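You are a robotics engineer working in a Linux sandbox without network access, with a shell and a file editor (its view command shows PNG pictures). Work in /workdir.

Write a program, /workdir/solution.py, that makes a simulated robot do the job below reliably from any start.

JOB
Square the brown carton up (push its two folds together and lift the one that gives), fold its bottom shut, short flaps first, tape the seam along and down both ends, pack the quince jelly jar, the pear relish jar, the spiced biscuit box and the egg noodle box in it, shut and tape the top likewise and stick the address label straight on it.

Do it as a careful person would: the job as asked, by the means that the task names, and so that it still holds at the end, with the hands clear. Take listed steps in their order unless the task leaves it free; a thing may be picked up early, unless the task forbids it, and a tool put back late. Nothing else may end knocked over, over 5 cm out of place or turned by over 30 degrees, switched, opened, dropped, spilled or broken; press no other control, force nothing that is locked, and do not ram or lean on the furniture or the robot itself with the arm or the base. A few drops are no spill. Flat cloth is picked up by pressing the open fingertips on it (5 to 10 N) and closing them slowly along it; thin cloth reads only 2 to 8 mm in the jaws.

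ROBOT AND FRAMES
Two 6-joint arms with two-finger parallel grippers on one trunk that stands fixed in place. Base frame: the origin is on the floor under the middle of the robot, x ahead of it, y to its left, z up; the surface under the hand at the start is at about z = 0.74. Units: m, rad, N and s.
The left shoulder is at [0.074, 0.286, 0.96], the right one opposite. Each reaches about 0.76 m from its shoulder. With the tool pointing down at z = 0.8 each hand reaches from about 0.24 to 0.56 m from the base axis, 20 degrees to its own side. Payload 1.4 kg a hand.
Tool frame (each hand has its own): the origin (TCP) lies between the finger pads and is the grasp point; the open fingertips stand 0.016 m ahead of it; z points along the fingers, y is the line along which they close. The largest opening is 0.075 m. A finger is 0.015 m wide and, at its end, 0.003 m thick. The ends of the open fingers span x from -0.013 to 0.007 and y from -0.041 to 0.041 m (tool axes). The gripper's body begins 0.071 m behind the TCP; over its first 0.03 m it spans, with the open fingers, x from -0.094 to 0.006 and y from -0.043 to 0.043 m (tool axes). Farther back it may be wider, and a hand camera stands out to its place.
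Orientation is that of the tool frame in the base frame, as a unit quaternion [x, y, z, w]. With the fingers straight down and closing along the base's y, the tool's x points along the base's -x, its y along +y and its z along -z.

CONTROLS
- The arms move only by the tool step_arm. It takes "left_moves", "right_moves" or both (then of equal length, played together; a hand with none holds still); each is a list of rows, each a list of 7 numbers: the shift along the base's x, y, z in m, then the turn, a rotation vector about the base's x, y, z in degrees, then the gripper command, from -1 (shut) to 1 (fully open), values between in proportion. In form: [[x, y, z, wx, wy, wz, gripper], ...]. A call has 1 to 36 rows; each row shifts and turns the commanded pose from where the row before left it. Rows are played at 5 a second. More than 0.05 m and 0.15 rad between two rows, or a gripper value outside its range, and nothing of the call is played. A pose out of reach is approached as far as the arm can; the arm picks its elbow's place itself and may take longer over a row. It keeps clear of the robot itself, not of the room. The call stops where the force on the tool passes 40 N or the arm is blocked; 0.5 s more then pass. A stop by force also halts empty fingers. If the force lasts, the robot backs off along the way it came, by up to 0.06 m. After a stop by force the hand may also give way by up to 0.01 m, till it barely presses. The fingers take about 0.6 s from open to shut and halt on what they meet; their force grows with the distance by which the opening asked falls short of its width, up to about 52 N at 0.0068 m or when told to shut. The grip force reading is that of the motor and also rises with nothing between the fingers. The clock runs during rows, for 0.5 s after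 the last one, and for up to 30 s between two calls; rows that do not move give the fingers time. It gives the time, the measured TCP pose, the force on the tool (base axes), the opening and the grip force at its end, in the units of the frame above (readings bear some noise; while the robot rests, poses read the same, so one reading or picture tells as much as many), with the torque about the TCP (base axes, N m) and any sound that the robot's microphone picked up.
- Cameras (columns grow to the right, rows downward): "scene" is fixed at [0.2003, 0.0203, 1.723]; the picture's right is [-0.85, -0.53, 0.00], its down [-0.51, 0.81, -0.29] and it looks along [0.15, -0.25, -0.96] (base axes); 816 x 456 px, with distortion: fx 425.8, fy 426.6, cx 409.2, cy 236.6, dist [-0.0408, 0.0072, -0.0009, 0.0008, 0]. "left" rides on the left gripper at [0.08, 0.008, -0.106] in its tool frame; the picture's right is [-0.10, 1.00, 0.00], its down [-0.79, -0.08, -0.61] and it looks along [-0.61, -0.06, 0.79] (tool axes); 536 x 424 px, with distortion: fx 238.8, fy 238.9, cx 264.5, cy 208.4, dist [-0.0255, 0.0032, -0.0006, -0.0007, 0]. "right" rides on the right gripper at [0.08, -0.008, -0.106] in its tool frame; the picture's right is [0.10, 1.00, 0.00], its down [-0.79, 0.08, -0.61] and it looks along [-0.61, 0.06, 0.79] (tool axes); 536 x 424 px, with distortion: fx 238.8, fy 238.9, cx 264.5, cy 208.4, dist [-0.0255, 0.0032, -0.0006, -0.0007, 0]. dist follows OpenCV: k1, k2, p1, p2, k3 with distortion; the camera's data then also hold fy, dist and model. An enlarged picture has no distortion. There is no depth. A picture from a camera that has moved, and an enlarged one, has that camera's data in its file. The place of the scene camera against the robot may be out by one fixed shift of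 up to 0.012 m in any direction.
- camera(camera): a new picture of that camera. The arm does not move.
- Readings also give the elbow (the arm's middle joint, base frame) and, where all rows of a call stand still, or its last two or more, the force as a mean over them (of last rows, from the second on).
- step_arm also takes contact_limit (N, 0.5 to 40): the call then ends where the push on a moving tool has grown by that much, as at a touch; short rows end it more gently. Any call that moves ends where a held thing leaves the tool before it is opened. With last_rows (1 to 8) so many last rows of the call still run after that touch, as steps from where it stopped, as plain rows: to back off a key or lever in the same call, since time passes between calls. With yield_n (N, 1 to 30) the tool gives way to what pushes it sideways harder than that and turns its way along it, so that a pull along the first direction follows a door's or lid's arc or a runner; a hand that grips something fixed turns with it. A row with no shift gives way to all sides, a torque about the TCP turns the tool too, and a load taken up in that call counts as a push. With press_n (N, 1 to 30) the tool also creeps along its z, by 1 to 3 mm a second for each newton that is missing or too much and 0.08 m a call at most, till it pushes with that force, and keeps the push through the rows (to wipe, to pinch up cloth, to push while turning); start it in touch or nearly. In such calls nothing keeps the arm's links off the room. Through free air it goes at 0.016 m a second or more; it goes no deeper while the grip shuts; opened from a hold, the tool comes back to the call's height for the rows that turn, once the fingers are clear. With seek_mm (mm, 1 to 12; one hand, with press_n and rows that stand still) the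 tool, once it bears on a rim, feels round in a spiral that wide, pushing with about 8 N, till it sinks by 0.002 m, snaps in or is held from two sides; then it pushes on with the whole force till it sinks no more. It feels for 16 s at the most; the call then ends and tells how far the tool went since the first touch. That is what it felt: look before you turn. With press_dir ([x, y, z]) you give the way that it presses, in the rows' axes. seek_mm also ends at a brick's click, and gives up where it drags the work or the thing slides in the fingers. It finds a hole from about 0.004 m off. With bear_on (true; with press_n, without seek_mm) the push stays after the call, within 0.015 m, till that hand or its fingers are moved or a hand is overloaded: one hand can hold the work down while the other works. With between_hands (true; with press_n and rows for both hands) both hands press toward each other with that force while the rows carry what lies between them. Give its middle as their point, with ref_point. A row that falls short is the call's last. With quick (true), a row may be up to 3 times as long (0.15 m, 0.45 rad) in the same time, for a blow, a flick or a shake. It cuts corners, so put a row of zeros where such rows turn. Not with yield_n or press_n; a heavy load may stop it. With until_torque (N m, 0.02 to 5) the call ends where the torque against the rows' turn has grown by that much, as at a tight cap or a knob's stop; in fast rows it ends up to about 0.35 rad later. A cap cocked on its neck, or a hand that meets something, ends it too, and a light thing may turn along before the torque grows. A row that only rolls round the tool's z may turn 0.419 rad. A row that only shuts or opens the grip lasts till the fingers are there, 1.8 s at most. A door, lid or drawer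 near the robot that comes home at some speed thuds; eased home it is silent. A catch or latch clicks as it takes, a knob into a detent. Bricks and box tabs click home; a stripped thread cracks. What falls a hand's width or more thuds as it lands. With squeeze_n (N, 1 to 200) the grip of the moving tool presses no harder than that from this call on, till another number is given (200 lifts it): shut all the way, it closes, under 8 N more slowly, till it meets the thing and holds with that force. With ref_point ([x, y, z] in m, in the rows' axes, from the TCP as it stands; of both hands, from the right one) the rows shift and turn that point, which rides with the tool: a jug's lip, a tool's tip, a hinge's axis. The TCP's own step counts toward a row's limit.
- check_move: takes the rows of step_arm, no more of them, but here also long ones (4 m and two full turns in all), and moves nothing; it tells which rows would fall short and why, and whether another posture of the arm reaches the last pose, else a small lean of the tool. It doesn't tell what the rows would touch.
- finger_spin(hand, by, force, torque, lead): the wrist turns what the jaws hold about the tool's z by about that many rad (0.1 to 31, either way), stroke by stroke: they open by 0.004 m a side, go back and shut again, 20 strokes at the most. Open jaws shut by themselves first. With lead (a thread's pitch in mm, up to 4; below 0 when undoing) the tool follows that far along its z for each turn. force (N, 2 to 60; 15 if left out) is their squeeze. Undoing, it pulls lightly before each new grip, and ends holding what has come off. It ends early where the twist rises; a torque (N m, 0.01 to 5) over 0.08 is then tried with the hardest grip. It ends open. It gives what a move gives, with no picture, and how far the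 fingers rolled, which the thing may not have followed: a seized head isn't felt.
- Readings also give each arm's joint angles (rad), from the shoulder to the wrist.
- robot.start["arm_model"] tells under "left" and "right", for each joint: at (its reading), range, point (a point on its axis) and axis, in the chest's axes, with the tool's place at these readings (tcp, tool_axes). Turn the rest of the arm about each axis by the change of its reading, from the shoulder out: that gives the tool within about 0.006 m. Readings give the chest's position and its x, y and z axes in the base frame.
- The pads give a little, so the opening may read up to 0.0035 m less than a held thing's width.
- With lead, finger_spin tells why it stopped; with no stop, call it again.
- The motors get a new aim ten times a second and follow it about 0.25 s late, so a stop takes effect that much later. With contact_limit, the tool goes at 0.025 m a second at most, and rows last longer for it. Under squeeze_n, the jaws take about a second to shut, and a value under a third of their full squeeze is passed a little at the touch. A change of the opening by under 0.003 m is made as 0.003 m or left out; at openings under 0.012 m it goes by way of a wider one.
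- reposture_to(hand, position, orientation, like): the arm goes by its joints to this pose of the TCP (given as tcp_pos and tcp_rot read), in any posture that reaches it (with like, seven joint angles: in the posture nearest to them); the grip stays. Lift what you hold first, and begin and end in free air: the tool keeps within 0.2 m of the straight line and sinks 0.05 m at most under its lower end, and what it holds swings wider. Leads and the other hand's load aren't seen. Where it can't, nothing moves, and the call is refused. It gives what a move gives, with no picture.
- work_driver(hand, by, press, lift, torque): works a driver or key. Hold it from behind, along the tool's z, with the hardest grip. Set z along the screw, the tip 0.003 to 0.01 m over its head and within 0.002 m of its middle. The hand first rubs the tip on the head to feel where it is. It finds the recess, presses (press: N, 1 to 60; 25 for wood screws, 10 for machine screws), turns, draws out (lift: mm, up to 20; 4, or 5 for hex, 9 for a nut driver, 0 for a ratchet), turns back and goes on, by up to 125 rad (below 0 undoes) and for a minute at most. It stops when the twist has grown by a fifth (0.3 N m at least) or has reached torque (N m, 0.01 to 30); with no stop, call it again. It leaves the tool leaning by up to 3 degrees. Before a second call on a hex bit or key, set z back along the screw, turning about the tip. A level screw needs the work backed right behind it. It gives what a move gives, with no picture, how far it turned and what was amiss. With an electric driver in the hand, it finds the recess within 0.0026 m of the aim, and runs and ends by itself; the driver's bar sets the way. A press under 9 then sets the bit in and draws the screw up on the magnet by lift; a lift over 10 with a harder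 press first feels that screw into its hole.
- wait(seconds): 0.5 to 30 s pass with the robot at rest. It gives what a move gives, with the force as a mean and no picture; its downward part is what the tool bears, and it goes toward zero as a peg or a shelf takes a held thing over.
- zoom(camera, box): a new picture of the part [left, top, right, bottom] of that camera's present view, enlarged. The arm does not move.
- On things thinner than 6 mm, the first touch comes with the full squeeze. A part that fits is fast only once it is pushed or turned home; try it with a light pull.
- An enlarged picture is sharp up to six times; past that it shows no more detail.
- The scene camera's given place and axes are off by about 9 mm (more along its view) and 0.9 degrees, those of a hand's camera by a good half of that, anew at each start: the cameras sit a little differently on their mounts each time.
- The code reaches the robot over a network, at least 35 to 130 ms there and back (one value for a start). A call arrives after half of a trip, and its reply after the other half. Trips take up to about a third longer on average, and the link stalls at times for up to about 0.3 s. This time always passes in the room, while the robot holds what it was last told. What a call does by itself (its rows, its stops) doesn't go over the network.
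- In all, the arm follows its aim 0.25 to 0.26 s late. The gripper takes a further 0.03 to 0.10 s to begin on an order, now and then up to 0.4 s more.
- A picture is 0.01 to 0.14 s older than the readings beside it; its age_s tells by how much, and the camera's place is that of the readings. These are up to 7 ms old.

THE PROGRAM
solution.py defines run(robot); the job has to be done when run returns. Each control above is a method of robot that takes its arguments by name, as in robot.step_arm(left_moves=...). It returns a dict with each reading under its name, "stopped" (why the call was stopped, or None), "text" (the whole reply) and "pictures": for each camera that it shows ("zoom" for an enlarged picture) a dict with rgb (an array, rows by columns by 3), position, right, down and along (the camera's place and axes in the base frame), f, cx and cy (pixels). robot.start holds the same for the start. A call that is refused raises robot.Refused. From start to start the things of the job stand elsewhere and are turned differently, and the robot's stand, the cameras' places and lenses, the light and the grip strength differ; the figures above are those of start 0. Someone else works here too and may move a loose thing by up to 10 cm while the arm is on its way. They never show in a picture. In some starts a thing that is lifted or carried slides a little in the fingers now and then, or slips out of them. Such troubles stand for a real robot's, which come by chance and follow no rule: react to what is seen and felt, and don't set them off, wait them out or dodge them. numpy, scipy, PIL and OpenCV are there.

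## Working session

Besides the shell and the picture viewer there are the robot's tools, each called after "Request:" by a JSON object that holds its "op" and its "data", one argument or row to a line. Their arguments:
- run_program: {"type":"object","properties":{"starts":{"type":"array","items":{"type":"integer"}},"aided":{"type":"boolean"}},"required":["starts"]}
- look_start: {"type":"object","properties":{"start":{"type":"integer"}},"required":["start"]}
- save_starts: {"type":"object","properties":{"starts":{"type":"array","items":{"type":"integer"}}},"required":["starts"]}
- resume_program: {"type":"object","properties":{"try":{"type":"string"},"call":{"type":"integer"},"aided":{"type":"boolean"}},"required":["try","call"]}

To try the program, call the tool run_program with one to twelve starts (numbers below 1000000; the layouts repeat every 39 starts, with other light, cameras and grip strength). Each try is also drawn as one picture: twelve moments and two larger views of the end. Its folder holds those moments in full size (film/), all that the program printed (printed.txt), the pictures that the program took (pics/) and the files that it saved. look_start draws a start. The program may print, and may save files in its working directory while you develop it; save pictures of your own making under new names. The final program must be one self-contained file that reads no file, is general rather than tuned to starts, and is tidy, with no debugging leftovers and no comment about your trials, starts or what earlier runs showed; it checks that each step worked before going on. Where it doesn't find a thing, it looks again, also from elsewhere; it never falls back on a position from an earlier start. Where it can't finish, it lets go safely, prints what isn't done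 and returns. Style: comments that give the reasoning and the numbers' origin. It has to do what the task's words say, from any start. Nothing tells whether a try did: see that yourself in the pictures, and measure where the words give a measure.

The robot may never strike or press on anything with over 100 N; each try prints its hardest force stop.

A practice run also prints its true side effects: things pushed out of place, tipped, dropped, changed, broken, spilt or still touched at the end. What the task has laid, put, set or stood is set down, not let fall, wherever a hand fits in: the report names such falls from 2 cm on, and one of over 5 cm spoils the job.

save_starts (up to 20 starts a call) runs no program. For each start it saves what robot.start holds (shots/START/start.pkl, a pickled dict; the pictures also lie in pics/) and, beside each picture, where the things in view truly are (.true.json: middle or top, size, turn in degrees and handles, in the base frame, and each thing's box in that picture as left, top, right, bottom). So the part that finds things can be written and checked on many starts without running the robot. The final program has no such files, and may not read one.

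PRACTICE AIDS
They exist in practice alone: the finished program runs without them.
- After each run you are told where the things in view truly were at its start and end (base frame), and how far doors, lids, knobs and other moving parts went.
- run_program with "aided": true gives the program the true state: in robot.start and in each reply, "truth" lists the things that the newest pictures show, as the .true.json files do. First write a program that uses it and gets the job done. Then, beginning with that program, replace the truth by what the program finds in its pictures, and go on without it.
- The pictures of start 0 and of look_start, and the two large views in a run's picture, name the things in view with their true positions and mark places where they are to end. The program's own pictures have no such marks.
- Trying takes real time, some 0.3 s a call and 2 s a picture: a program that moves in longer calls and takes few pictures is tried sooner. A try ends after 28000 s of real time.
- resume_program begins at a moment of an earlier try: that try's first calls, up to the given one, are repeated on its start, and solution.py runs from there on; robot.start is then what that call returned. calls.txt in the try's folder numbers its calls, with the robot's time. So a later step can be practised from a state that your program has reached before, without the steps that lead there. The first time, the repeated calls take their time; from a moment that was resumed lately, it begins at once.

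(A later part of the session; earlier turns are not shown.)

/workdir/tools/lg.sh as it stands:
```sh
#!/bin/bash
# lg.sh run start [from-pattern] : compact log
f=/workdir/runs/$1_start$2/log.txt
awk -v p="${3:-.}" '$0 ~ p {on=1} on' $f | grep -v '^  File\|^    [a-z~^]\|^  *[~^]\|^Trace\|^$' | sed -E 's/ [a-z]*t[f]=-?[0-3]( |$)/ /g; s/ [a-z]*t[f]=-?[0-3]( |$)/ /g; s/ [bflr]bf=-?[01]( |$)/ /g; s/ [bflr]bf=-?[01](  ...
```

```bash
cd /workdir && W=190 tools/lg.sh 059 13 | grep -n 'jar\|== ck' | head -60; cat src/e_sight.py
```

```text
1:[36 63s] == ck survey
29:[142 229s] == ck open_carton
35:[160 261s] == ck stand_to_fold
44:[188 317s] == ck square_up
52:[209 349s] == ck start_folds
73:[274 438s] == ck fold_shut
94:[334 531s] == ck tape_seam
118:[372 574s] == ck tape_end
119:[372 574s] == ck change_ends
163:[487 781s] == ck tape_end
166:[496 798s] == ck lay_gun_down
173:[521 838s] == ck lay_over
180:[544 881s] == ck stand_to_pack
183:[548 881s] FIND a jar q=0.44 [0.239 -0.092 0. ] moved [-112. -161. 0.] <find_goods:2733>
185:[552 886s] FIND a jar q=0.52 [0.345 0.166 0. ] moved [-1. 3. 0.] <find_goods:2733>
186:[553 890s] == ck find_goods
187:[553 890s] direct a jar 1.14
188:[556 896s] FIND a jar q=0.41 [0.235 -0.214 0. ] moved [-4. -123. 0.] <close_on:2091>
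189:[556 896s] direct a jar -0.46
190:[556 896s] relay a jar -0.09 ('right', array([0., 0., -1.]), 0)
205:[611 978s] == ck pack_next
206:[611 978s] direct a jar -0.57
207:[611 978s] relay a jar -0.2 ('right', array([0., 0., -1.]), 0)
208:[611 978s] relay a jar 0.8 ('left', array([0.26, 0. , -0.97]), 0)
209:[615 988s] FIND a jar q=0.60 [0.346 0.168 0. ] moved [0. 2. 0.] <close_on:2091>
213:[636 1019s] direct a jar 1.25
223:[662 1051s] FIND a jar q=0.32 [0.241 -0.257 0. ] moved [6. -43. 0.] <find_goods:2733>
224:[663 1051s] FIND a jar q=0.41 [0.22 -0.123 0. ] moved [-140. -93. 60.] <find_goods:2733>
225:[666 1060s] direct a jar -0.06
226:[666 1060s] relay a jar 0.63 ('right', array([0.07, 0.25, -0.97]), 0)
227:[670 1066s] FIND a jar q=0.36 [0.255 -0.105 0. ] moved [14. 152. 0.] <close_on:2091>
228:[671 1068s] direct a jar 1.02
229:[674 1076s] FIND a jar q=0.34 [0.237 -0.219 0. ] moved [-19. -114. 0.] <close_on:2091>
230:[674 1076s] direct a jar -0.06
231:[674 1076s] relay a jar -0.15 ('right', array([0., 0., -1.]), 0)
232:[674 1076s] relay a jar 0.8 ('left', array([-0.35, -0.35, -0.87]), 0)
233:[678 1092s] FIND a jar q=0.32 [0.229 -0.124 0. ] moved [9. -1. 0.] <close_on:2091>
235:[688 1104s] FIND a jar q=0.32 [0.234 -0.128 0. ] moved [5. -4. 0.] <open_from:2114>
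236:[689 1110s] direct a jar 1.11
237:[692 1118s] FIND a jar q=0.37 [0.235 -0.268 0. ] moved [0. -140. 0.] <close_on:2091>
238:[692 1118s] direct a jar 0.42
239:[696 1130s] FIND a jar q=0.41 [0.225 -0.114 0. ] moved [-9. 154. 0.] <close_on:2091>
240:[696 1130s] direct a jar 1.02
241:[700 1141s] FIND a jar q=0.35 [0.234 -0.267 0. ] moved [9. -153. 0.] <close_on:2091>
242:[700 1141s] direct a jar 0.43
243:[704 1153s] FIND a jar q=0.39 [0.226 -0.081 0. ] moved [-8. 187. 0.] <close_on:2091>
244:[704 1153s] direct a jar 1.01
245:[708 1163s] FIND a jar q=0.37 [0.234 -0.266 0. ] moved [8. -185. 0.] <close_on:2091>
252:[722 1180s] FIND a jar q=0.33 [0.239 -0.311 0. ] moved [3. -92. 0.] <find_goods:2733>
253:[724 1180s] FIND a jar q=0.33 [0.241 -0.256 0. ] moved [6. 10. 0.] <find_goods:2733>
254:[727 1189s] direct a jar 0.69
255:[730 1192s] FIND a jar q=0.39 [0.224 -0.085 0. ] moved [-15. 225. 0.] <close_on:2091>
256:[730 1192s] direct a jar 0.72
257:[734 1202s] FIND a jar q=0.32 [0.236 -0.145 0. ] moved [12. -59. 0.] <close_on:2091>
258:[734 1202s] direct a jar 0.57
259:[737 1204s] FIND a jar q=0.34 [0.234 -0.307 0. ] moved [-2. -162. 0.] <close_on:2091>
260:[737 1204s] direct a jar 1.01
269:[754 1226s] FIND a jar q=0.33 [0.234 -0.312 0. ] moved [-0. -5. 0.] <find_goods:2733>
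270:[756 1226s] FIND a jar q=0.32 [0.241 -0.252 0. ] moved [1. 3. 0.] <find_goods:2733>
271:[759 1236s] direct a jar 1.02


# ---------------------------------------------------------------- seeing
# Every thing has a model of boxes and cans. It is first sought by its colour in a map of the
# table, and its edges are then fitted to those in the pictures of any or all of the cameras.

def tints(rgb):
    """ln(red / green), ln(blue / green) and ln(green); shade changes little but the last."""
    red, green, blue = np.moveaxis(np.log(rgb.astype(np.float32) + 8), -1, 0)
    return np.stack([red - green, blue - green, green], -1)


# Ranges of the three tints, wide enough for sun, shade and the cameras' colour casts.
PAINTS = {
    "table": ((-0.3, 0.07), (-0.45, -0.07), (3.2, 5.6)),
    "tan": ((0.09, 0.75), (-0.95, -0.2), (3.0, 9)),
    "amber": ((0.05, 9), (-9, -0.65), (0, 9)),
    "red": ((0.85, 9), (-9, 0.1), (0, 9)),
    "card": ((-0.02, 0.2), (-0.28, 0.1), (4.4, 9)),
    "lid": ((-0.04, 0.7), (-9, 0.04), (2.5, 9)),
    "teal": ((-9, -0.35), (-0.55, 0.2), (2.4, 9)),
    "purple": ((0.2, 9), (0.3, 9), (0, 9)),
    "blue": ((-1.2, -0.02), (0.08, 9), (2.9, 9)),
    "orange": ((0.04, 1.2), (-9, -0.12), (3.0, 9)),
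    "white": ((-0.08, 0.16), (-0.18, 0.15), (5.0, 9)),
    "black": ((-0.2, 0.3), (-0.3, 0.3), (0, 4.65)),
    "glare": ((-0.1, 0.2), (-0.3, 0.2), (5.3, 9)),
}


def painted(colours, paint):
    """How surely (0 to 1) tints are of a paint."""
    if paint == "not table":
        return 1 - painted(colours, "table")
    if " or " in paint:
        return np.max([painted(colours, each) for each in paint.split(" or ")], 0)
    low, high = np.array(PAINTS[paint], np.float32).T
    inside = np.minimum(colours - low, high - colours) / np.float32([0.05, 0.08, 0.3])
    return np.clip(0.5 + inside, 0, 1).prod(-1)


def colours_at(view, pixels):
    return tints(cv2.remap(view.rgb, pixels.astype(np.float32), None, cv2.INTER_LINEAR, borderMode=cv2.BORDER_REPLICATE))


def visible(view, points, others=()):
    """Which points are in the picture and hidden neither by an arm nor by the shapes others."""
    pixels = view.project(points)
    shown = ((pixels > 2) & (pixels < np.subtract(view.size, 3))).all(1)
    away = points[shown] - view.pose.p
    depth = np.linalg.norm(away, axis=1)
    rays = away / depth[:, None]
    to_balls = view.blockers[:, :3] - view.pose.p
    along = rays @ to_balls.T
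    free = ~((along > 0) & (along < depth[:, None])
             & ((to_balls ** 2).sum(1) - along ** 2 < view.blockers[:, 3] ** 2)).any(1)
    for shape in others:
        free &= shape.cast(view.pose.p, rays)[0] > depth - 0.006
    shown[shown] = free & (rays @ view.pose.R[:, 2] > 0.3)
    return shown


CELL = 0.005
MAP = np.stack(np.meshgrid(np.arange(0.1, 0.95, CELL), np.arange(-0.95, 0.55, CELL), indexing="ij"), -1)


def colour_map(views, paint, height):
    """For each cell of the map, at a height, the share of the views that show a paint."""
    points = np.dstack([MAP, np.full(MAP.shape[:2], height)])
    total, count = np.zeros(MAP.shape[:2]), np.full(MAP.shape[:2], 0.3)
    for view in views:
        shown = visible(view, points[::2, ::2].reshape(-1, 3)).reshape(points[::2, ::2].shape[:2])
        shown = np.kron(shown, np.ones((2, 2)))[:len(MAP), :MAP.shape[1]] * (1 if view.arm else 2)
        total += shown * painted(colours_at(view, view.project(points)), paint)
        count += shown
    return (total / count).astype(np.float32)


def patches(shares, size, yaws, near=None, reach=9, count=4):
    """The (x, y, yaw) at which a rectangle best covers a patch of a map and nothing around it."""
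    cells = np.arange(-int(norm(size) / 2 / CELL) - 5, int(norm(size) / 2 / CELL) + 6) * CELL
    grid = np.stack(np.meshgrid(cells, cells, indexing="ij"), -1)
    scores = []
    for yaw in yaws:
        beyond = (np.abs(grid @ rot(Z, yaw)[:2, :2]) - np.divide(size, 2)).max(-1)
        inside, ring = beyond < 0, (beyond > 0.004) & (beyond < 0.022)
        scores.append(cv2.filter2D(shares, -1, inside / inside.sum() - 0.7 * ring / ring.sum()))
    scores, found = np.array(scores), []
    if near is not None:
        scores[:, np.linalg.norm(MAP - near[:2], axis=-1) > reach] = -9
    for _ in range(count):
        k, i, j = np.unravel_index(scores.argmax(), scores.shape)
        if scores[k, i, j] > 0.15:
            found.append(vec(*MAP[i, j], yaws[k]))
        scores[:, np.linalg.norm(MAP - MAP[i, j], axis=-1) < min(0.04, 0.8 * min(size))] = -9
    return found


def border(shares, width, nearest, farthest):
    """The (x, y, yaw) of the line, about along y, behind which the shares rise the most, and by how much."""
    grid = np.stack(np.meshgrid(np.arange(-0.08, 0.081, CELL), np.arange(-width / 2, width / 2, CELL), indexing="ij"), -1)
    found = []
    for yaw in np.arange(-6, 6.1, 0.5):
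        behind = grid @ vec(cos(yaw), sin(yaw))
        kernel = np.clip(behind / CELL, -1, 1) * (np.abs(behind) < 0.02)
        rise = cv2.filter2D(shares, -1, 2 * kernel / np.abs(kernel).sum(), borderType=cv2.BORDER_CONSTANT)
        rise[(MAP[..., 0] < nearest) | (MAP[..., 0] > farthest)] = 0
        found.append(((*MAP.reshape(-1, 2)[rise.argmax()], yaw), rise.max()))
    return max(found, key=lambda f: f[1])


class Outline:
    """The edges of a model that one view can show, and the picture's edges across each of them."""

    STEP = 0.0005

    def __init__(self, view, shapes, others, spacing):
        self.view, eye = view, view.pose.p
        edges = [shape.edges(eye, spacing) for shape in shapes]
        self.shares = [shares for shares, _ in edges]
        points, along = self.place(shapes), np.vstack([along for _, along in edges])
        depth = np.linalg.norm(points - eye, axis=1)
        side = np.cross((points - eye) / depth[:, None], along)
        length = np.linalg.norm(side, axis=1)
        side /= length[:, None] + 1e-9
        # A ray on either side of an edge tells if it is an outline, a crease, or hidden.
        hits = []
        for sign in (-1, 1):
            rays = (points + 0.0005 * sign * side - eye) / depth[:, None]
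            depths, normals = map(np.array, zip(*(shape.cast(eye, rays) for shape in shapes)))
            first, each = depths.argmin(0), np.arange(len(rays))
            hits.append((depths[first, each] - depth, normals[first, each], first))
        (gap_a, normal_a, part_a), (gap_b, normal_b, part_b) = hits
        paints = np.array([shape.paint or "" for shape in shapes])
        smooth = ((np.maximum(gap_a, gap_b) < 0.007) & ((normal_a * normal_b).sum(1) > 0.9)
                  & (paints[part_a] == paints[part_b]))
        paints = paints[np.where(gap_a < gap_b, part_a, part_b)]
        self.kept = ((np.abs(np.minimum(gap_a, gap_b)) < 0.007) & ~smooth & (length > 0.25) & (paints != "")
                     & visible(view, points, others))
        rim = np.maximum(gap_a, gap_b) > 1
        self.side = (side * np.where(gap_a < gap_b, 1, -1)[:, None])[self.kept]
        self.points, self.along, self.paints, self.rim = (a[self.kept] for a in (points, along, paints, rim))
        self.weights = np.where(rim, 1, 0.5)[self.kept] * length[self.kept]
        self.pixel = float(np.median(depth)) / view.f

    def place(self, shapes):
        return np.vstack([shape.pose @ (shares * shape.half) for shape, shares in zip(shapes, self.shares)])

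    def profiles(self, reach, blur):
        """For each point, how well an edge of the picture fits at each offset across the outline."""
        view, count = self.view, round(reach / self.STEP)
        pixels = view.project(self.points)
        across = (view.project(self.points + self.STEP * self.side) - pixels)[:, None] * np.arange(-count, count + 1)[:, None]
        colours = np.mean([colours_at(view, view.project(self.points + slide * self.along)[:, None] + across)
                           for slide in (-0.002, -0.0007, 0.0007, 0.002)], 0)
        half = max(1, round(self.pixel / self.STEP))
        change = np.roll(colours, half, 1) - np.roll(colours, -half, 1)
        strength = cv2.blur((change ** 2 * np.float32([3, 3, 1])).sum(-1), (half | 1, 1))
        peaks = (strength >= np.roll(strength, 1, 1)) & (strength > np.roll(strength, -1, 1))
        peaks[:, :half + 1] = peaks[:, -half - 1:] = False
        own = np.zeros(strength.shape, np.float32)
        for paint in set(self.paints):
            own[self.paints == paint] = painted(colours[self.paints == paint], paint)
        inner, outer = np.roll(own, 2 * half + 1, 1), np.roll(own, -2 * half - 1, 1)
        fitting = peaks * strength / (strength + 0.02) * (0.15 + 0.85 * inner) * (1 - 0.35 * outer * self.rim[:, None])
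        width = math.hypot(blur, 0.6 * self.pixel) / self.STEP
        bell = np.exp(-0.5 * (np.arange(-int(3 * width), int(3 * width) + 1) / width) ** 2)
        spread = fitting * 0
        for offset, height in enumerate(bell, -int(3 * width)):
            spread = np.maximum(spread, height * np.roll(fitting, offset, 1))
        return spread


class Fit:
    """The values at which model(values), a list of shapes, best fits the views' edges.

    spread is how far each value may be from the guess. quality is the share of the model's
    visible edges that were found, evidence their length beyond what chance would give, and doubt
    how far each value could still be out."""

    def __init__(self, model, guess, spread, views, others=(), spacing=0.008):
        guess, spread = np.array(guess, float), np.array(spread, float)
        self.values, self.quality, self.evidence, self.doubt = guess, 0.0, 0.0, spread
        chance = np.random.default_rng(0)
        for share, blur in ((1, 0.003), (0.35, 0.0016), (0.12, 0.0009)):
            shapes = model(self.values)
            self.outlines = [o for o in (Outline(view, shapes, others, spacing) for view in views) if len(o.points) > 5]
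            if not self.outlines:
                return
            nudged = [model(self.values + 0.01 * step) for step in np.diag(spread)]
            slopes = np.vstack([np.transpose([((o.place(n)[o.kept] - o.points) * o.side).sum(1) / 0.01 for n in nudged])
                                for o in self.outlines])
            reach = min(0.07, 0.007 + 2.2 * share * np.linalg.norm(slopes, axis=1).max())
            profiles = np.vstack([o.profiles(reach, blur) for o in self.outlines])
            weights = np.concatenate([o.weights / math.sqrt(1 + o.pixel / 0.001) for o in self.outlines])
            length, weights = weights.sum() * spacing, weights / weights.sum()
            rows, so_far = np.arange(len(profiles)), (self.values - guess) / spread

            def found(steps):
                columns = np.rint(steps @ slopes.T / Outline.STEP).astype(int) + profiles.shape[1] // 2
                return profiles[rows, np.clip(columns, 0, profiles.shape[1] - 1)]

            # Random search, narrowing on the best few; a slight pull keeps unseen values at the guess.
            steps = chance.normal(size=(int(2500 * share), len(guess))) * share
            steps[0] = 0
            for scale in share * 0.6 * 0.68 ** np.arange(9):
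                scores = found(steps) @ weights - 0.003 * ((steps + so_far) ** 2).sum(1)
                best = steps[np.argsort(-scores)[:12]]
                jitter = chance.normal(size=(30, 12, len(guess))) * (chance.random((30, 12, len(guess))) < 0.55)
                steps = np.vstack([best, *(best + scale * jitter)])
            self.values = self.values + best[0] * spread
        support = found(best[:1])[0] * weights
        self.quality = float(support.sum())
        self.evidence = length * (self.quality - 0.2)
        # Each 3 cm of edge that was found counts as one measurement good to 1.5 mm.
        knowledge = (slopes.T * support) @ slopes * length / 0.03 / 0.0015 ** 2
        self.doubt = spread * np.sqrt(np.diag(np.linalg.inv(knowledge + np.eye(len(guess)))))
```

```bash
cd /workdir && W=190 tools/lg.sh 059 13 | sed -n 166,188p; ls runs/059_start13/*.jpg | awk -F/ '{print $3}' | awk '$0>"k0490" && $0<"k0560"' | tr '\n' ' '; ls runs/059_start13/pics | wc -l; ls runs/059_start13/pics | sed -n '1,6p'; cat tools/g.py; grep -n "^54[0-9]\|^55[0-3]" runs/059_start13/calls.txt
```

```text
[496 798s] == ck lay_gun_down
[496 798s] choose r 1.28 #10/24 az=54 tilt=72 x=[-0.5 0. -0.9] 0.0s <choose_both:2363>
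[496 798s] choose l 1.35 #6/24 az=-64 tilt=80 x=[-0.3 0. -0.9] 0.0s <choose_both:2365>
[502 815s] SEE q=0.41 n=3 1s d=[-2. 1.] p=[0.41 -0.189 0.91 ] yaw=-91.3 skew=1.8 folds=[90, 90, 90, 90] | <carton_moved:1559>
[509 822s] NOTE clamped l: F=[-1. -3.7 0.4] err=[-1. -3. 3.] w=0.0749 r: F=[0.9 5.9 0.1] err=[-2. 2. 1.] w=0.0736 
[516 830s] NOTE laid l: F=[-0.1 -4.1 -0.9] err=[-4. -4. -0.] w=0.0749 r: F=[0.8 5.2 -1.7] err=[-2. 4. 4.] w=0.0733 
[521 838s] SEE q=0.49 n=2 0s d=[-9. -1.] p=[0.385 -0.181 0.811] yaw=-89.5 skew=-1.8 | <lay_over:2488>
[521 838s] == ck lay_over
[521 838s] choose r 1.31 #7/18 az=14 tilt=48 x=[0.1 -1. -0.1] 0.0s <take_flap:1769>
[525 851s] SEE q=0.50 n=2 0s d=[0. 0.] p=[0.385 -0.181 0.811] yaw=-89.5 skew=-1.8 folds=[0, 0, 0, -2] | <carton_moved:1559>
[532 864s] NOTE pinch l: F=[0.4 0.3 -1.2] err=[-2. -1. 1.] w=0.0749 r: F=[0.2 -0. -0.3] err=[1. 0. 1.] w=0.0029 
[535 871s] NOTE stood l: F=[0.4 0.3 -1.2] err=[-2. -1. 1.] w=0.0749 r: F=[0.9 -1.1 -4.9] err=[0. 2. 8.] w=0.0029 
[540 876s] choose l 1.40 #31/60 az=-56 tilt=45 x=[-0.4 0.6 -0.7] 0.0s <face:1429>
[544 881s] SEE q=0.51 n=5 1s d=[3. 11.] p=[0.393 -0.229 0.843] yaw=-169.1 skew=-0.1 folds=[0, 0, 0, 1] | <stand_up:1829>
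[544 881s] == ck stand_to_pack
[545 881s] FIND the biscuit box q=0.53 [0.429 0.172 90.935] moved [-1. 1. -1.] <find_goods:2733>
[547 881s] FIND the noodle box q=0.79 [0.434 0.066 91.651] moved [-1. 3. -1.] <find_goods:2733>
[548 881s] FIND a jar q=0.44 [0.239 -0.092 0. ] moved [-112. -161. 0.] <find_goods:2733>
[549 881s] choose l 1.40 #16/60 az=-45 tilt=30 x=[-0.6 0.6 -0.5] 0.0s <face:1429>
[552 886s] FIND a jar q=0.52 [0.345 0.166 0. ] moved [-1. 3. 0.] <find_goods:2733>
[553 890s] == ck find_goods
[553 890s] direct a jar 1.14
[556 896s] FIND a jar q=0.41 [0.235 -0.214 0. ] moved [-4. -123. 0.] <close_on:2091>
k0494_down.jpg k0502_fit.jpg k0509_clamped.jpg k0516_laid.jpg k0521_fit.jpg k0525_fit.jpg k0532_pinch.jpg k0535_stood.jpg k0544_fit.jpg 982
000_left.json
000_left.png
000_right.json
000_right.png
000_scene.json
000_scene.png
"""g.py cols size files... : grid, each tile fitted in size x size -> view/m.png"""
import cv2,numpy as np,sys,os
c,S=int(sys.argv[1]),int(sys.argv[2]); fs=sys.argv[3:]; T=[]
for f in fs:
    i=cv2.imread(f); s=S/max(i.shape[:2]); i=cv2.resize(i,None,fx=s,fy=s,interpolation=cv2.INTER_AREA if s<1 else cv2.INTER_CUBIC); t=np.zeros((S,S,3),np.uint8); t[:min(S,i.shape[0]),:min(S,i.shape[1])]=i[:S,:S]
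    l=os.path.basename(f)[1:-4]; cv2.putText(t,l,(3,12),0,0.4,(0,0,0),3); cv2.putText(t,l,(3,12),0,0.4,(0,255,255),1); T.append(t)
T+=[T[0]*0]*(-len(T)%c); cv2.imwrite('/workdir/view/m.png',np.vstack([np.hstack(T[k:k+c]) for k in range(0,len(T),c)]))
540:540 875.8 s camera
541:541 881.3 s step_arm
542:542 881.3 s zoom
543:543 881.4 s camera
544:544 881.5 s camera
545:545 882.1 s zoom
546:546 882.2 s zoom
547:547 882.2 s camera
548:548 882.3 s zoom
549:549 882.6 s zoom
550:550 886.0 s step_arm
551:551 886.1 s zoom
552:552 886.1 s camera
553:553 890.5 s step_arm
```

```bash
cd /workdir && ls runs/059_start13/pics | grep '^54[5-9]\|^55[0-6]' | grep png | tr '\n' ' '; python3 tools/g.py 3 420 $(ls runs/059_start13/pics/{545,546,548,549,551,552}_*.png)
```

```text
546_zoom.png 547_left.png 548_right.png 555_zoom.png ls: cannot access 'runs/059_start13/pics/545_*.png': No such file or directory
ls: cannot access 'runs/059_start13/pics/549_*.png': No such file or directory
ls: cannot access 'runs/059_start13/pics/551_*.png': No such file or directory
ls: cannot access 'runs/059_start13/pics/552_*.png': No such file or directory
```

View /workdir/view/m.png

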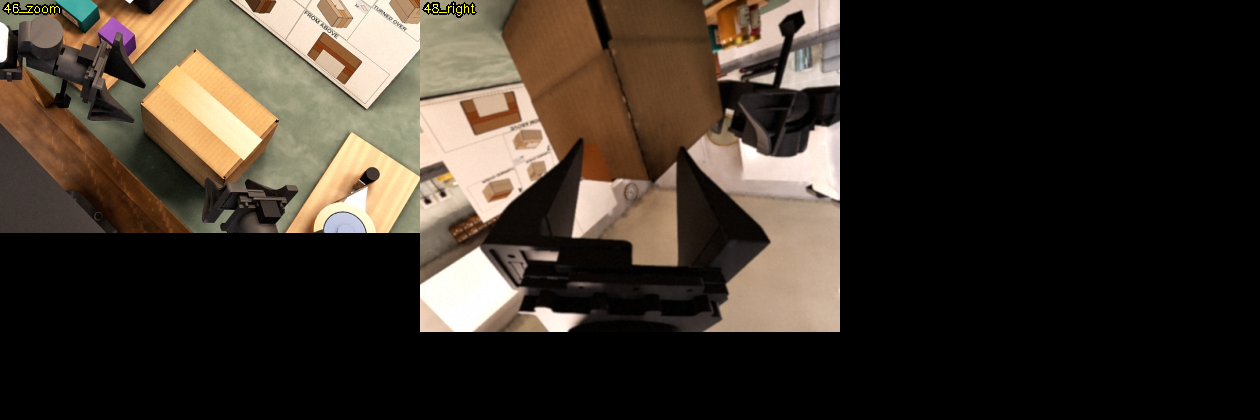

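```bash
cd /workdir && cat > tools/pk.sh <<'E'
#!/bin/bash
W=${W:-150} tools/lg.sh $1 $2 'ck stand_to_pack' | grep -v 'SEE\|face:\|AIM\|LOW\|NOTE trouble\|HELD\|NOTE left\|choose r.*put_in' | sed -E 's/ l: F=.* r: F=/ r: F=/; s/TROUBLE.*/TROUBLE/; s/ <(find_goods|close_on|open_from):[0-9]+>/ <\1>/; s/ [0-9]+s\]/]/' | awk '/ck start_folds/{exit} 1'
E
chmod +x tools/pk.sh; for s in 45 4; do echo "=== $s"; tools/pk.sh 059 $s | grep -v 'box' | head -70 | tail -58; done
```

```text
=== 45
[696] NOTE in r: F=[-0.3 -0.3 0.6] err=[-1. -1. -0.] w=0.0582 
[700] == ck pack_next
[700] direct a jar -0.6
[700] relay a jar 0.8 ('left', array([0.38, -0.66, -0.64]), 0)
[704] FIND a jar q=0.46 [0.649 0.063 0. ] moved [-0. -0. 0.] <close_on>
[715] NOTE grip r: F=[0.2 0.1 0.7] err=[-3. 1. -0.] w=0.0682 
[724] NOTE down r: F=[0.1 0. 0.6] err=[-3. 1. -0.] w=0.0682 
[727] direct a jar 1.11
[730] FIND a jar q=0.67 [0.437 -0.083 0. ] moved [57. -23. -60.] <close_on>
[730] direct a jar 0.53
[733] FIND a jar q=0.59 [0.435 -0.082 0. ] moved [-2. 1. 0.] <close_on>
[744] NOTE grip r: F=[-0.5 0.1 1.8] err=[1. -2. -4.] w=0.0496 
[748] TROUBLE
[761] FIND a jar q=0.68 [0.637 0.157 0. ] moved [-0. -0. 0.] <find_goods>
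[773] DROPPED [(0.65, 0, array([0.431, -0.086, -1.137]))]
[776] direct a jar 0.38
[776] relay a jar 0.8 ('left', array([0.54, -0.54, -0.64]), 0)
[780] FIND a jar q=0.46 [0.431 -0.086 0. ] moved [1. 0. 0.] <close_on>
[790] NOTE grip r: F=[0.2 -0.1 -0.7] err=[-1. 1. 1.] w=0.0746 
[800] NOTE down r: F=[0.2 -0.1 -0.5] err=[-1. 1. 1.] w=0.0746 
[803] direct a jar 1.12
[807] FIND a jar q=0.61 [0.39 -0.058 0. ] moved [0. 2. -60.] <close_on>
[816] NOTE grip r: F=[-0.1 0.1 0.4] err=[-0. -0. -2.] w=0.0496 
[831] NOTE in r: F=[-0.2 -0.1 0.1] err=[-0. -1. 0.] w=0.0496 
[835] == ck pack_next
[835] direct a jar -0.6
[835] relay a jar 0.8 ('left', array([0.74, -0.2 , -0.64]), 0)
[842] FIND a jar q=0.45 [0.637 0.158 0. ] moved [1. 1. 0.] <close_on>
[852] NOTE grip r: F=[0.1 -0. -2.2] err=[1. -1. 3.] w=0.0595 
[862] NOTE down r: F=[0.1 -0.1 -2.2] err=[1. -1. 3.] w=0.0595 
[865] direct a jar 1.12
[868] FIND a jar q=0.73 [0.39 -0.058 0. ] moved [-0. 2. -30.] <close_on>
[875] NOTE grip r: F=[0.1 -0.1 -0.7] err=[1. 1. 1.] w=0.0496 
[879] SOUND thud <put_in:3221 pack_next:2701>
[880] TROUBLE
[903] DROPPED [(0.53, 1, array([0.563, -0.14 , 56.059]))]
[906] direct None 0
[906] ROOM 0.041 0.076 [0.416 -0.306 0.843]
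[906] choose r 1.35 #23/30 az=-63 tilt=10 x=[-0.2 1. -0.2] 0.0s <take_flap:1769>
[915] NOTE pinch r: F=[0.1 0.1 0.2] err=[-2. -1. -0.] w=0.0029 
[922] direct None 0
[922] ROOM 0.067 0.067 [0.421 -0.3 0.843]
[922] TROUBLE
[935] FIND a jar q=0.50 [0.563 -0.14 55.844] moved [-0. -0. -0.] <find_goods>
[938] direct None 0
[938] ROOM 0.067 0.067 [0.42 -0.3 0.843]
[938] TROUBLE
[950] FIND a jar q=0.53 [0.563 -0.14 55.939] moved [0. 0. 0.] <find_goods>
[953] direct None 0
[953] ROOM 0.069 0.088 [0.417 -0.319 0.843]
[953] TROUBLE
[965] FIND a jar q=0.52 [0.563 -0.14 55.387] moved [0. -0. -1.] <find_goods>
[968] direct None 0
[968] ROOM 0.068 0.088 [0.418 -0.319 0.843]
[968] TROUBLE
[980] FIND a jar q=0.50 [0.563 -0.14 55.543] moved [0. 0. 0.] <find_goods>
[983] direct None 0
[983] ROOM 0.068 0.087 [0.418 -0.318 0.843]
=== 4
[572] NOTE down r: F=[0.1 0.3 1. ] err=[-2. -1. -1.] w=0.0750 
[589] NOTE grip r: F=[0.3 -0.1 0.3] err=[-3. -1. -1.] w=0.0584 
[601] NOTE in r: F=[-0.2 -0.1 0.9] err=[-1. 1. -0.] w=0.0584 
[605] == ck pack_next
[605] direct a jar -0.6
[605] relay a jar 0.8 ('left', array([0., 0., -1.]), 0)
[609] FIND a jar q=0.56 [0.289 0.243 0. ] moved [1. -0. 0.] <close_on>
[618] NOTE grip r: F=[0. -0.2 -0.3] err=[-1. 1. 1.] w=0.0685 
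[627] NOTE down r: F=[0.1 -0.2 -0.5] err=[-1. 2. 1.] w=0.0685 
[630] direct a jar 1.4
[634] FIND a jar q=0.52 [0.31 0.011 0. ] moved [0. 1. -30.] <close_on>
[645] NOTE grip r: F=[-0.3 -0.1 -0. ] err=[3. 1. 0.] w=0.0493 
[649] SOUND thud <put_in:3221 pack_next:2701>
[650] TROUBLE
[661] FIND a jar q=0.56 [0.189 -0.23 -89.947] moved [-0. -267. -0.] <find_goods>
[672] DROPPED [(0.41, 1, array([0.19 , 0.005, 269.736]))]
[689] NOTE grip r: F=[0.1 0.2 0.9] err=[-2. 1. -1.] w=0.0750 
[699] NOTE down r: F=[0.1 0.2 0.9] err=[-2. 1. -1.] w=0.0750 
[711] NOTE grip r: F=[-0.2 -0.1 1.7] err=[-1. -2. -2.] w=0.0468 
[714] STOP stopped in row 5 (right hand): the held thing left the tool; the commanded pose is now the measured one <go:1389 put_in:2660>
[714] TROUBLE
[726] FIND a jar q=0.42 [0.189 -0.23 -89.672] moved [-0. 0. 0.] <find_goods>
[727] FIND a jar q=0.45 [0.19 0.01 -90.1 ] moved [-0. 5. 0.] <find_goods>
[738] DROPPED [(0.71, 0, array([0.32 , -0.028, 49.198])), (0.55, 1, array([0.324, -0.031, 51.291]))]
[749] NOTE grip r: F=[-0. 0. 1.1] err=[-2. -1. -2.] w=0.0464 
[761] NOTE in r: F=[-0.1 0. 0.3] err=[0. -1. 0.] w=0.0464 
[765] == ck pack_next
[765] direct None 0
[765] ROOM 0.072 0.078 [0.399 -0.239 0.843]
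[765] TROUBLE
[776] FIND a jar q=0.44 [0.189 -0.232 -89.811] moved [0. -2. -0.] <find_goods>
[777] FIND a jar q=0.51 [0.189 -0.133 -89.347] moved [-1. -143. 1.] <find_goods>
[780] direct None 0
[780] ROOM 0.058 0.081 [0.404 -0.237 0.843]
[780] choose r 1.38 #23/30 az=-58 tilt=10 x=[-0.4 0.9 -0.2] 0.0s <take_flap:1769>
[790] NOTE pinch r: F=[-0.1 -0.3 -1. ] err=[1. 2. 2.] w=0.0029 
[797] direct None 0
[797] ROOM 0.08 0.08 [0.404 -0.231 0.843]
[797] TROUBLE
[810] FIND a jar q=0.43 [0.189 -0.241 -89.897] moved [-0. -9. -0.] <find_goods>
[811] FIND a jar q=0.49 [0.189 -0.14 -89.892] moved [0. -8. -1.] <find_goods>
[814] direct None 0
[814] ROOM 0.082 0.082 [0.409 -0.229 0.843]
[814] TROUBLE
[826] FIND a jar q=0.43 [0.189 -0.237 -89.691] moved [-0. 3. 0.] <find_goods>
[827] FIND a jar q=0.51 [0.189 -0.136 -89.212] moved [-0. 5. 1.] <find_goods>
[830] direct None 0
[830] ROOM 0.085 0.085 [0.411 -0.229 0.843]
[830] TROUBLE
[842] FIND a jar q=0.43 [0.189 -0.238 -89.765] moved [0. -1. -0.] <find_goods>
[843] FIND a jar q=0.50 [0.189 -0.132 -89.411] moved [0. 4. -0.] <find_goods>
[846] direct None 0
[846] ROOM 0.088 0.088 [0.412 -0.23 0.843]
[846] TROUBLE
[858] FIND a jar q=0.41 [0.189 -0.239 -90.182] moved [-0. -1. -0.] <find_goods>
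[859] FIND a jar q=0.49 [0.189 -0.128 -89.632] moved [0. 5. -0.] <find_goods>
[862] direct None 0
[862] ROOM 0.087 0.087 [0.41 -0.229 0.843]
```

```bash
cd /workdir && for s in 44 16 31; do echo "=== $s"; W=130 tools/pk.sh 059 $s | grep -v 'box\|NOTE grip\|choose' | awk '/TROUBLE/{n++} n>=1 && n<5' | head -42; done
```

```text
=== 44
[644] TROUBLE
[667] DROPPED [(0.71, 0, array([0.342, -0.199, -0.904])), (0.46, 1, array([0.564, -0.121, 239.123]))]
[670] direct a jar -0.5
[670] relay a jar -0.36 ('right', array([0., 0., -1.]), 0)
[691] NOTE down r: F=[0. -0. 0.7] err=[-2. 2. -0.] w=0.0747 
[717] NOTE in r: F=[-0.3 -0.2 0.9] err=[-2. 2. -0.] w=0.0464 
[721] == ck pack_next
[721] direct a jar -0.51
[721] relay a jar -0.37 ('right', array([0., 0., -1.]), 0)
[721] ROOM -0.008 -0.008 [0.392 -0.229 0.843]
[721] relay a jar -0.37 ('right', array([0., 0., -1.]), 0)
[729] FIND a jar q=0.66 [0.342 -0.199 0. ] moved [-0. -0. 0.] <close_on>
[734] STOP stopped in row 2 (right hand): the force on the tool passed its limit at 46 N (the readings are from after the st
[734] TROUBLE
[751] FIND a jar q=0.67 [0.341 -0.205 0. ] moved [-1. -6. 0.] <find_goods>
[754] direct a jar -0.6
[754] relay a jar -0.55 ('right', array([0., 0., -1.]), 0)
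[754] ROOM -0.008 -0.008 [0.391 -0.236 0.843]
[754] relay a jar -0.55 ('right', array([0., 0., -1.]), 0)
[754] TROUBLE
[767] FIND a jar q=0.63 [0.34 -0.206 0. ] moved [-0. -1. 0.] <find_goods>
[770] direct a jar -0.6
[770] relay a jar -0.6 None
[770] ROOM -0.008 -0.008 [0.392 -0.237 0.843]
[770] relay a jar -0.6 None
[770] TROUBLE
[783] FIND a jar q=0.65 [0.341 -0.206 0. ] moved [1. 0. 0.] <find_goods>
[786] direct a jar -0.6
[786] relay a jar -0.55 ('right', array([0., 0., -1.]), 0)
[786] ROOM -0.008 -0.008 [0.392 -0.237 0.843]
[786] relay a jar -0.55 ('right', array([0., 0., -1.]), 0)
[793] FIND a jar q=0.64 [0.341 -0.206 0. ] moved [-0. -0. 0.] <close_on>
[816] NOTE down r: F=[-0. -0.2 1.7] err=[-1. -1. -3.] w=0.0509 
[819] direct a jar 1.32
[822] FIND a jar q=0.65 [0.351 -0.037 0. ] moved [1. -7. -30.] <close_on>
[845] NOTE in r: F=[-0.3 0.2 0.5] err=[-0. 0. -1.] w=0.0495 
[849] == ck pack_next
[858] NOTE pinch r: F=[0.2 -0.2 -1.8] err=[2. 1. 2.] w=0.0029 
[863] NOTE prefold r: F=[-0.1 0.4 -3.6] err=[-0. -1. -0.] w=0.0029 
[875] NOTE pinch r: F=[-0.1 0.1 0.8] err=[0. -0. -2.] w=0.0029 
[877] NOTE prefold r: F=[0.2 -0.6 -2.9] err=[-1. 0. -1.] w=0.0029 
=== 16
[567] TROUBLE
[569] SOUND thud, thud <clear_hands:2961 carry_out:3001>
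[593] DROPPED [(0.55, 0, array([0.379, -0.349, 0.074])), (0.35, 1, array([0.288, -0.101, 91.804]))]
[623] NOTE in r: F=[-0.2 0.1 0.2] err=[-1. -1. 1.] w=0.0585 
[627] == ck pack_next
[627] direct a jar -0.6
[627] relay a jar -0.3 ('right', array([0. , 0.26, -0.97]), 0)
[652] NOTE down r: F=[-0. -0.1 -0.6] err=[2. -0. 0.] w=0.0686 
[678] NOTE in r: F=[-0. 0. -0.1] err=[-1. 2. -0.] w=0.0466 
[682] == ck pack_next
[682] direct a jar -0.6
[682] relay a jar -0.23 ('right', array([0., 0., -1.]), 0)
[682] ROOM -0.017 -0.017 [0.412 -0.268 0.843]
[682] relay a jar -0.23 ('right', array([0., 0., -1.]), 0)
[690] FIND a jar q=0.39 [0.227 -0.122 0. ] moved [-151. 227. 0.] <close_on>
[691] direct a jar 1.04
[694] FIND a jar q=0.49 [0.296 -0.031 0. ] moved [68. 91. 0.] <close_on>
[694] direct a jar 1.31
[697] FIND a jar q=0.44 [0.29 -0.319 0. ] moved [-6. -288. 0.] <close_on>
[697] direct a jar -0.6
[697] relay a jar -0.33 ('right', array([0.25, 0.43, -0.87]), 0)
[697] ROOM 0.004 0.004 [0.412 -0.268 0.843]
[697] relay a jar -0.33 ('right', array([0.25, 0.43, -0.87]), 0)
[700] SHORT right hand out of reach, approached as far as the arm can: row 31 (row 31: the arm would meet the robot's body; 
[700] TROUBLE
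[715] FIND a jar q=0.34 [0.289 -0.315 0. ] moved [-1. 3. 0.] <find_goods>
[718] direct a jar -0.6
[718] relay a jar -0.51 ('right', array([0.25, 0.43, -0.87]), 0)
[718] ROOM 0.004 0.004 [0.413 -0.268 0.843]
[718] relay a jar -0.51 ('right', array([0.25, 0.43, -0.87]), 0)
[720] SHORT right hand out of reach, approached as far as the arm can: row 14 (row 14: the arm would meet the robot's body; 
[720] TROUBLE
[723] SHORT right hand out of reach, approached as far as the arm can: row 1 (row 1: the arm would meet the robot's body; sh
[736] FIND a jar q=0.33 [0.273 -0.317 0. ] moved [-17. -2. 0.] <find_goods>
[739] direct a jar -0.6
[739] relay a jar -0.24 ('right', array([0.13, 0.48, -0.87]), 0)
[739] ROOM 0.02 0.022 [0.41 -0.25 0.843]
[739] relay a jar -0.24 ('right', array([0.13, 0.48, -0.87]), 0)
[743] FIND a jar q=0.34 [0.282 -0.315 0. ] moved [10. 2. 0.] <close_on>
[756] FIND a jar q=0.41 [0.3 -0.313 0. ] moved [18. 2. 0.] <open_from>
[757] direct a jar -0.6
[757] relay a jar -0.49 ('right', array([0.18, 0.18, -0.97]), 0)
=== 31
[572] TROUBLE
[587] FIND a jar q=0.60 [0.344 0.276 0. ] moved [0. 0. 0.] <find_goods>
[598] DROPPED [(0.54, 1, array([0.377, 0.077, 57.377]))]
[601] right_up a jar 0.13 False left [0.5 -0. -0.87]
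[605] FIND a jar q=0.77 [0.378 0.079 57.517] moved [1. 2. 0.] <close_on>
[623] NOTE down r: F=[-0.2 -0. 0.8] err=[-2. 2. -0.] w=0.0746 
[626] right_up a jar 0.28 True left [-0.5 0. -0.87]
[630] FIND a jar q=0.52 [0.334 0.021 23.21 ] moved [-6. 1. -4.] <close_on>
[650] NOTE down r: F=[-0.3 -0. 1.2] err=[-2. 2. -1.] w=0.0746 
[653] direct a jar 1.34
[656] FIND a jar q=0.67 [0.337 0.017 0. ] moved [-3. -3. 63.] <close_on>
[680] NOTE in r: F=[-0.3 0. 0.9] err=[-1. 1. -1.] w=0.0495 
[684] == ck pack_next
[703] NOTE down r: F=[0.1 0.1 0.7] err=[-2. 1. -1.] w=0.0595 
[731] NOTE in r: F=[-0.1 -0.5 1.2] err=[-3. 0. 0.] w=0.0585 
[735] == ck pack_next
[735] direct a jar -0.6
[735] relay a jar 0.8 ('left', array([0.26, 0. , -0.97]), 0)
[739] FIND a jar q=0.56 [0.342 0.277 0. ] moved [-1. 1. 0.] <close_on>
[755] NOTE down r: F=[0.1 0.1 1. ] err=[-4. 1. -1.] w=0.0683 
[758] direct a jar 1.39
[761] FIND a jar q=0.56 [0.341 0.02 0. ] moved [1. -0. -30.] <close_on>
[774] SOUND thud <put_in:3221 pack_next:2701>
[775] TROUBLE
[800] DROPPED [(0.78, 0, array([0.359, -0.208, 0.441]))]
[803] direct a jar -0.6
[803] relay a jar -0.6 None
[826] NOTE down r: F=[-0.1 0.1 1.4] err=[-2. 1. -2.] w=0.0750 
[855] NOTE in r: F=[0.1 -0. -0. ] err=[-1. 0. -0.] w=0.0467 
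[859] == ck pack_next
[859] direct a jar -0.58
[859] relay a jar -0.6 ('right', array([0., 0., -1.]), 0)
[859] ROOM -0.008 -0.008 [0.383 -0.16 0.843]
[859] relay a jar -0.6 ('right', array([0., 0., -1.]), 0)
[859] TROUBLE
[870] FIND a jar q=0.88 [0.36 -0.207 0. ] moved [1. 1. 0.] <find_goods>
[873] direct a jar -0.6
[873] relay a jar -0.6 None
[873] ROOM -0.008 -0.008 [0.386 -0.16 0.843]
[873] relay a jar -0.6 None
[873] TROUBLE
[883] FIND a jar q=0.86 [0.36 -0.208 0. ] moved [0. -0. 0.] <find_goods>
```

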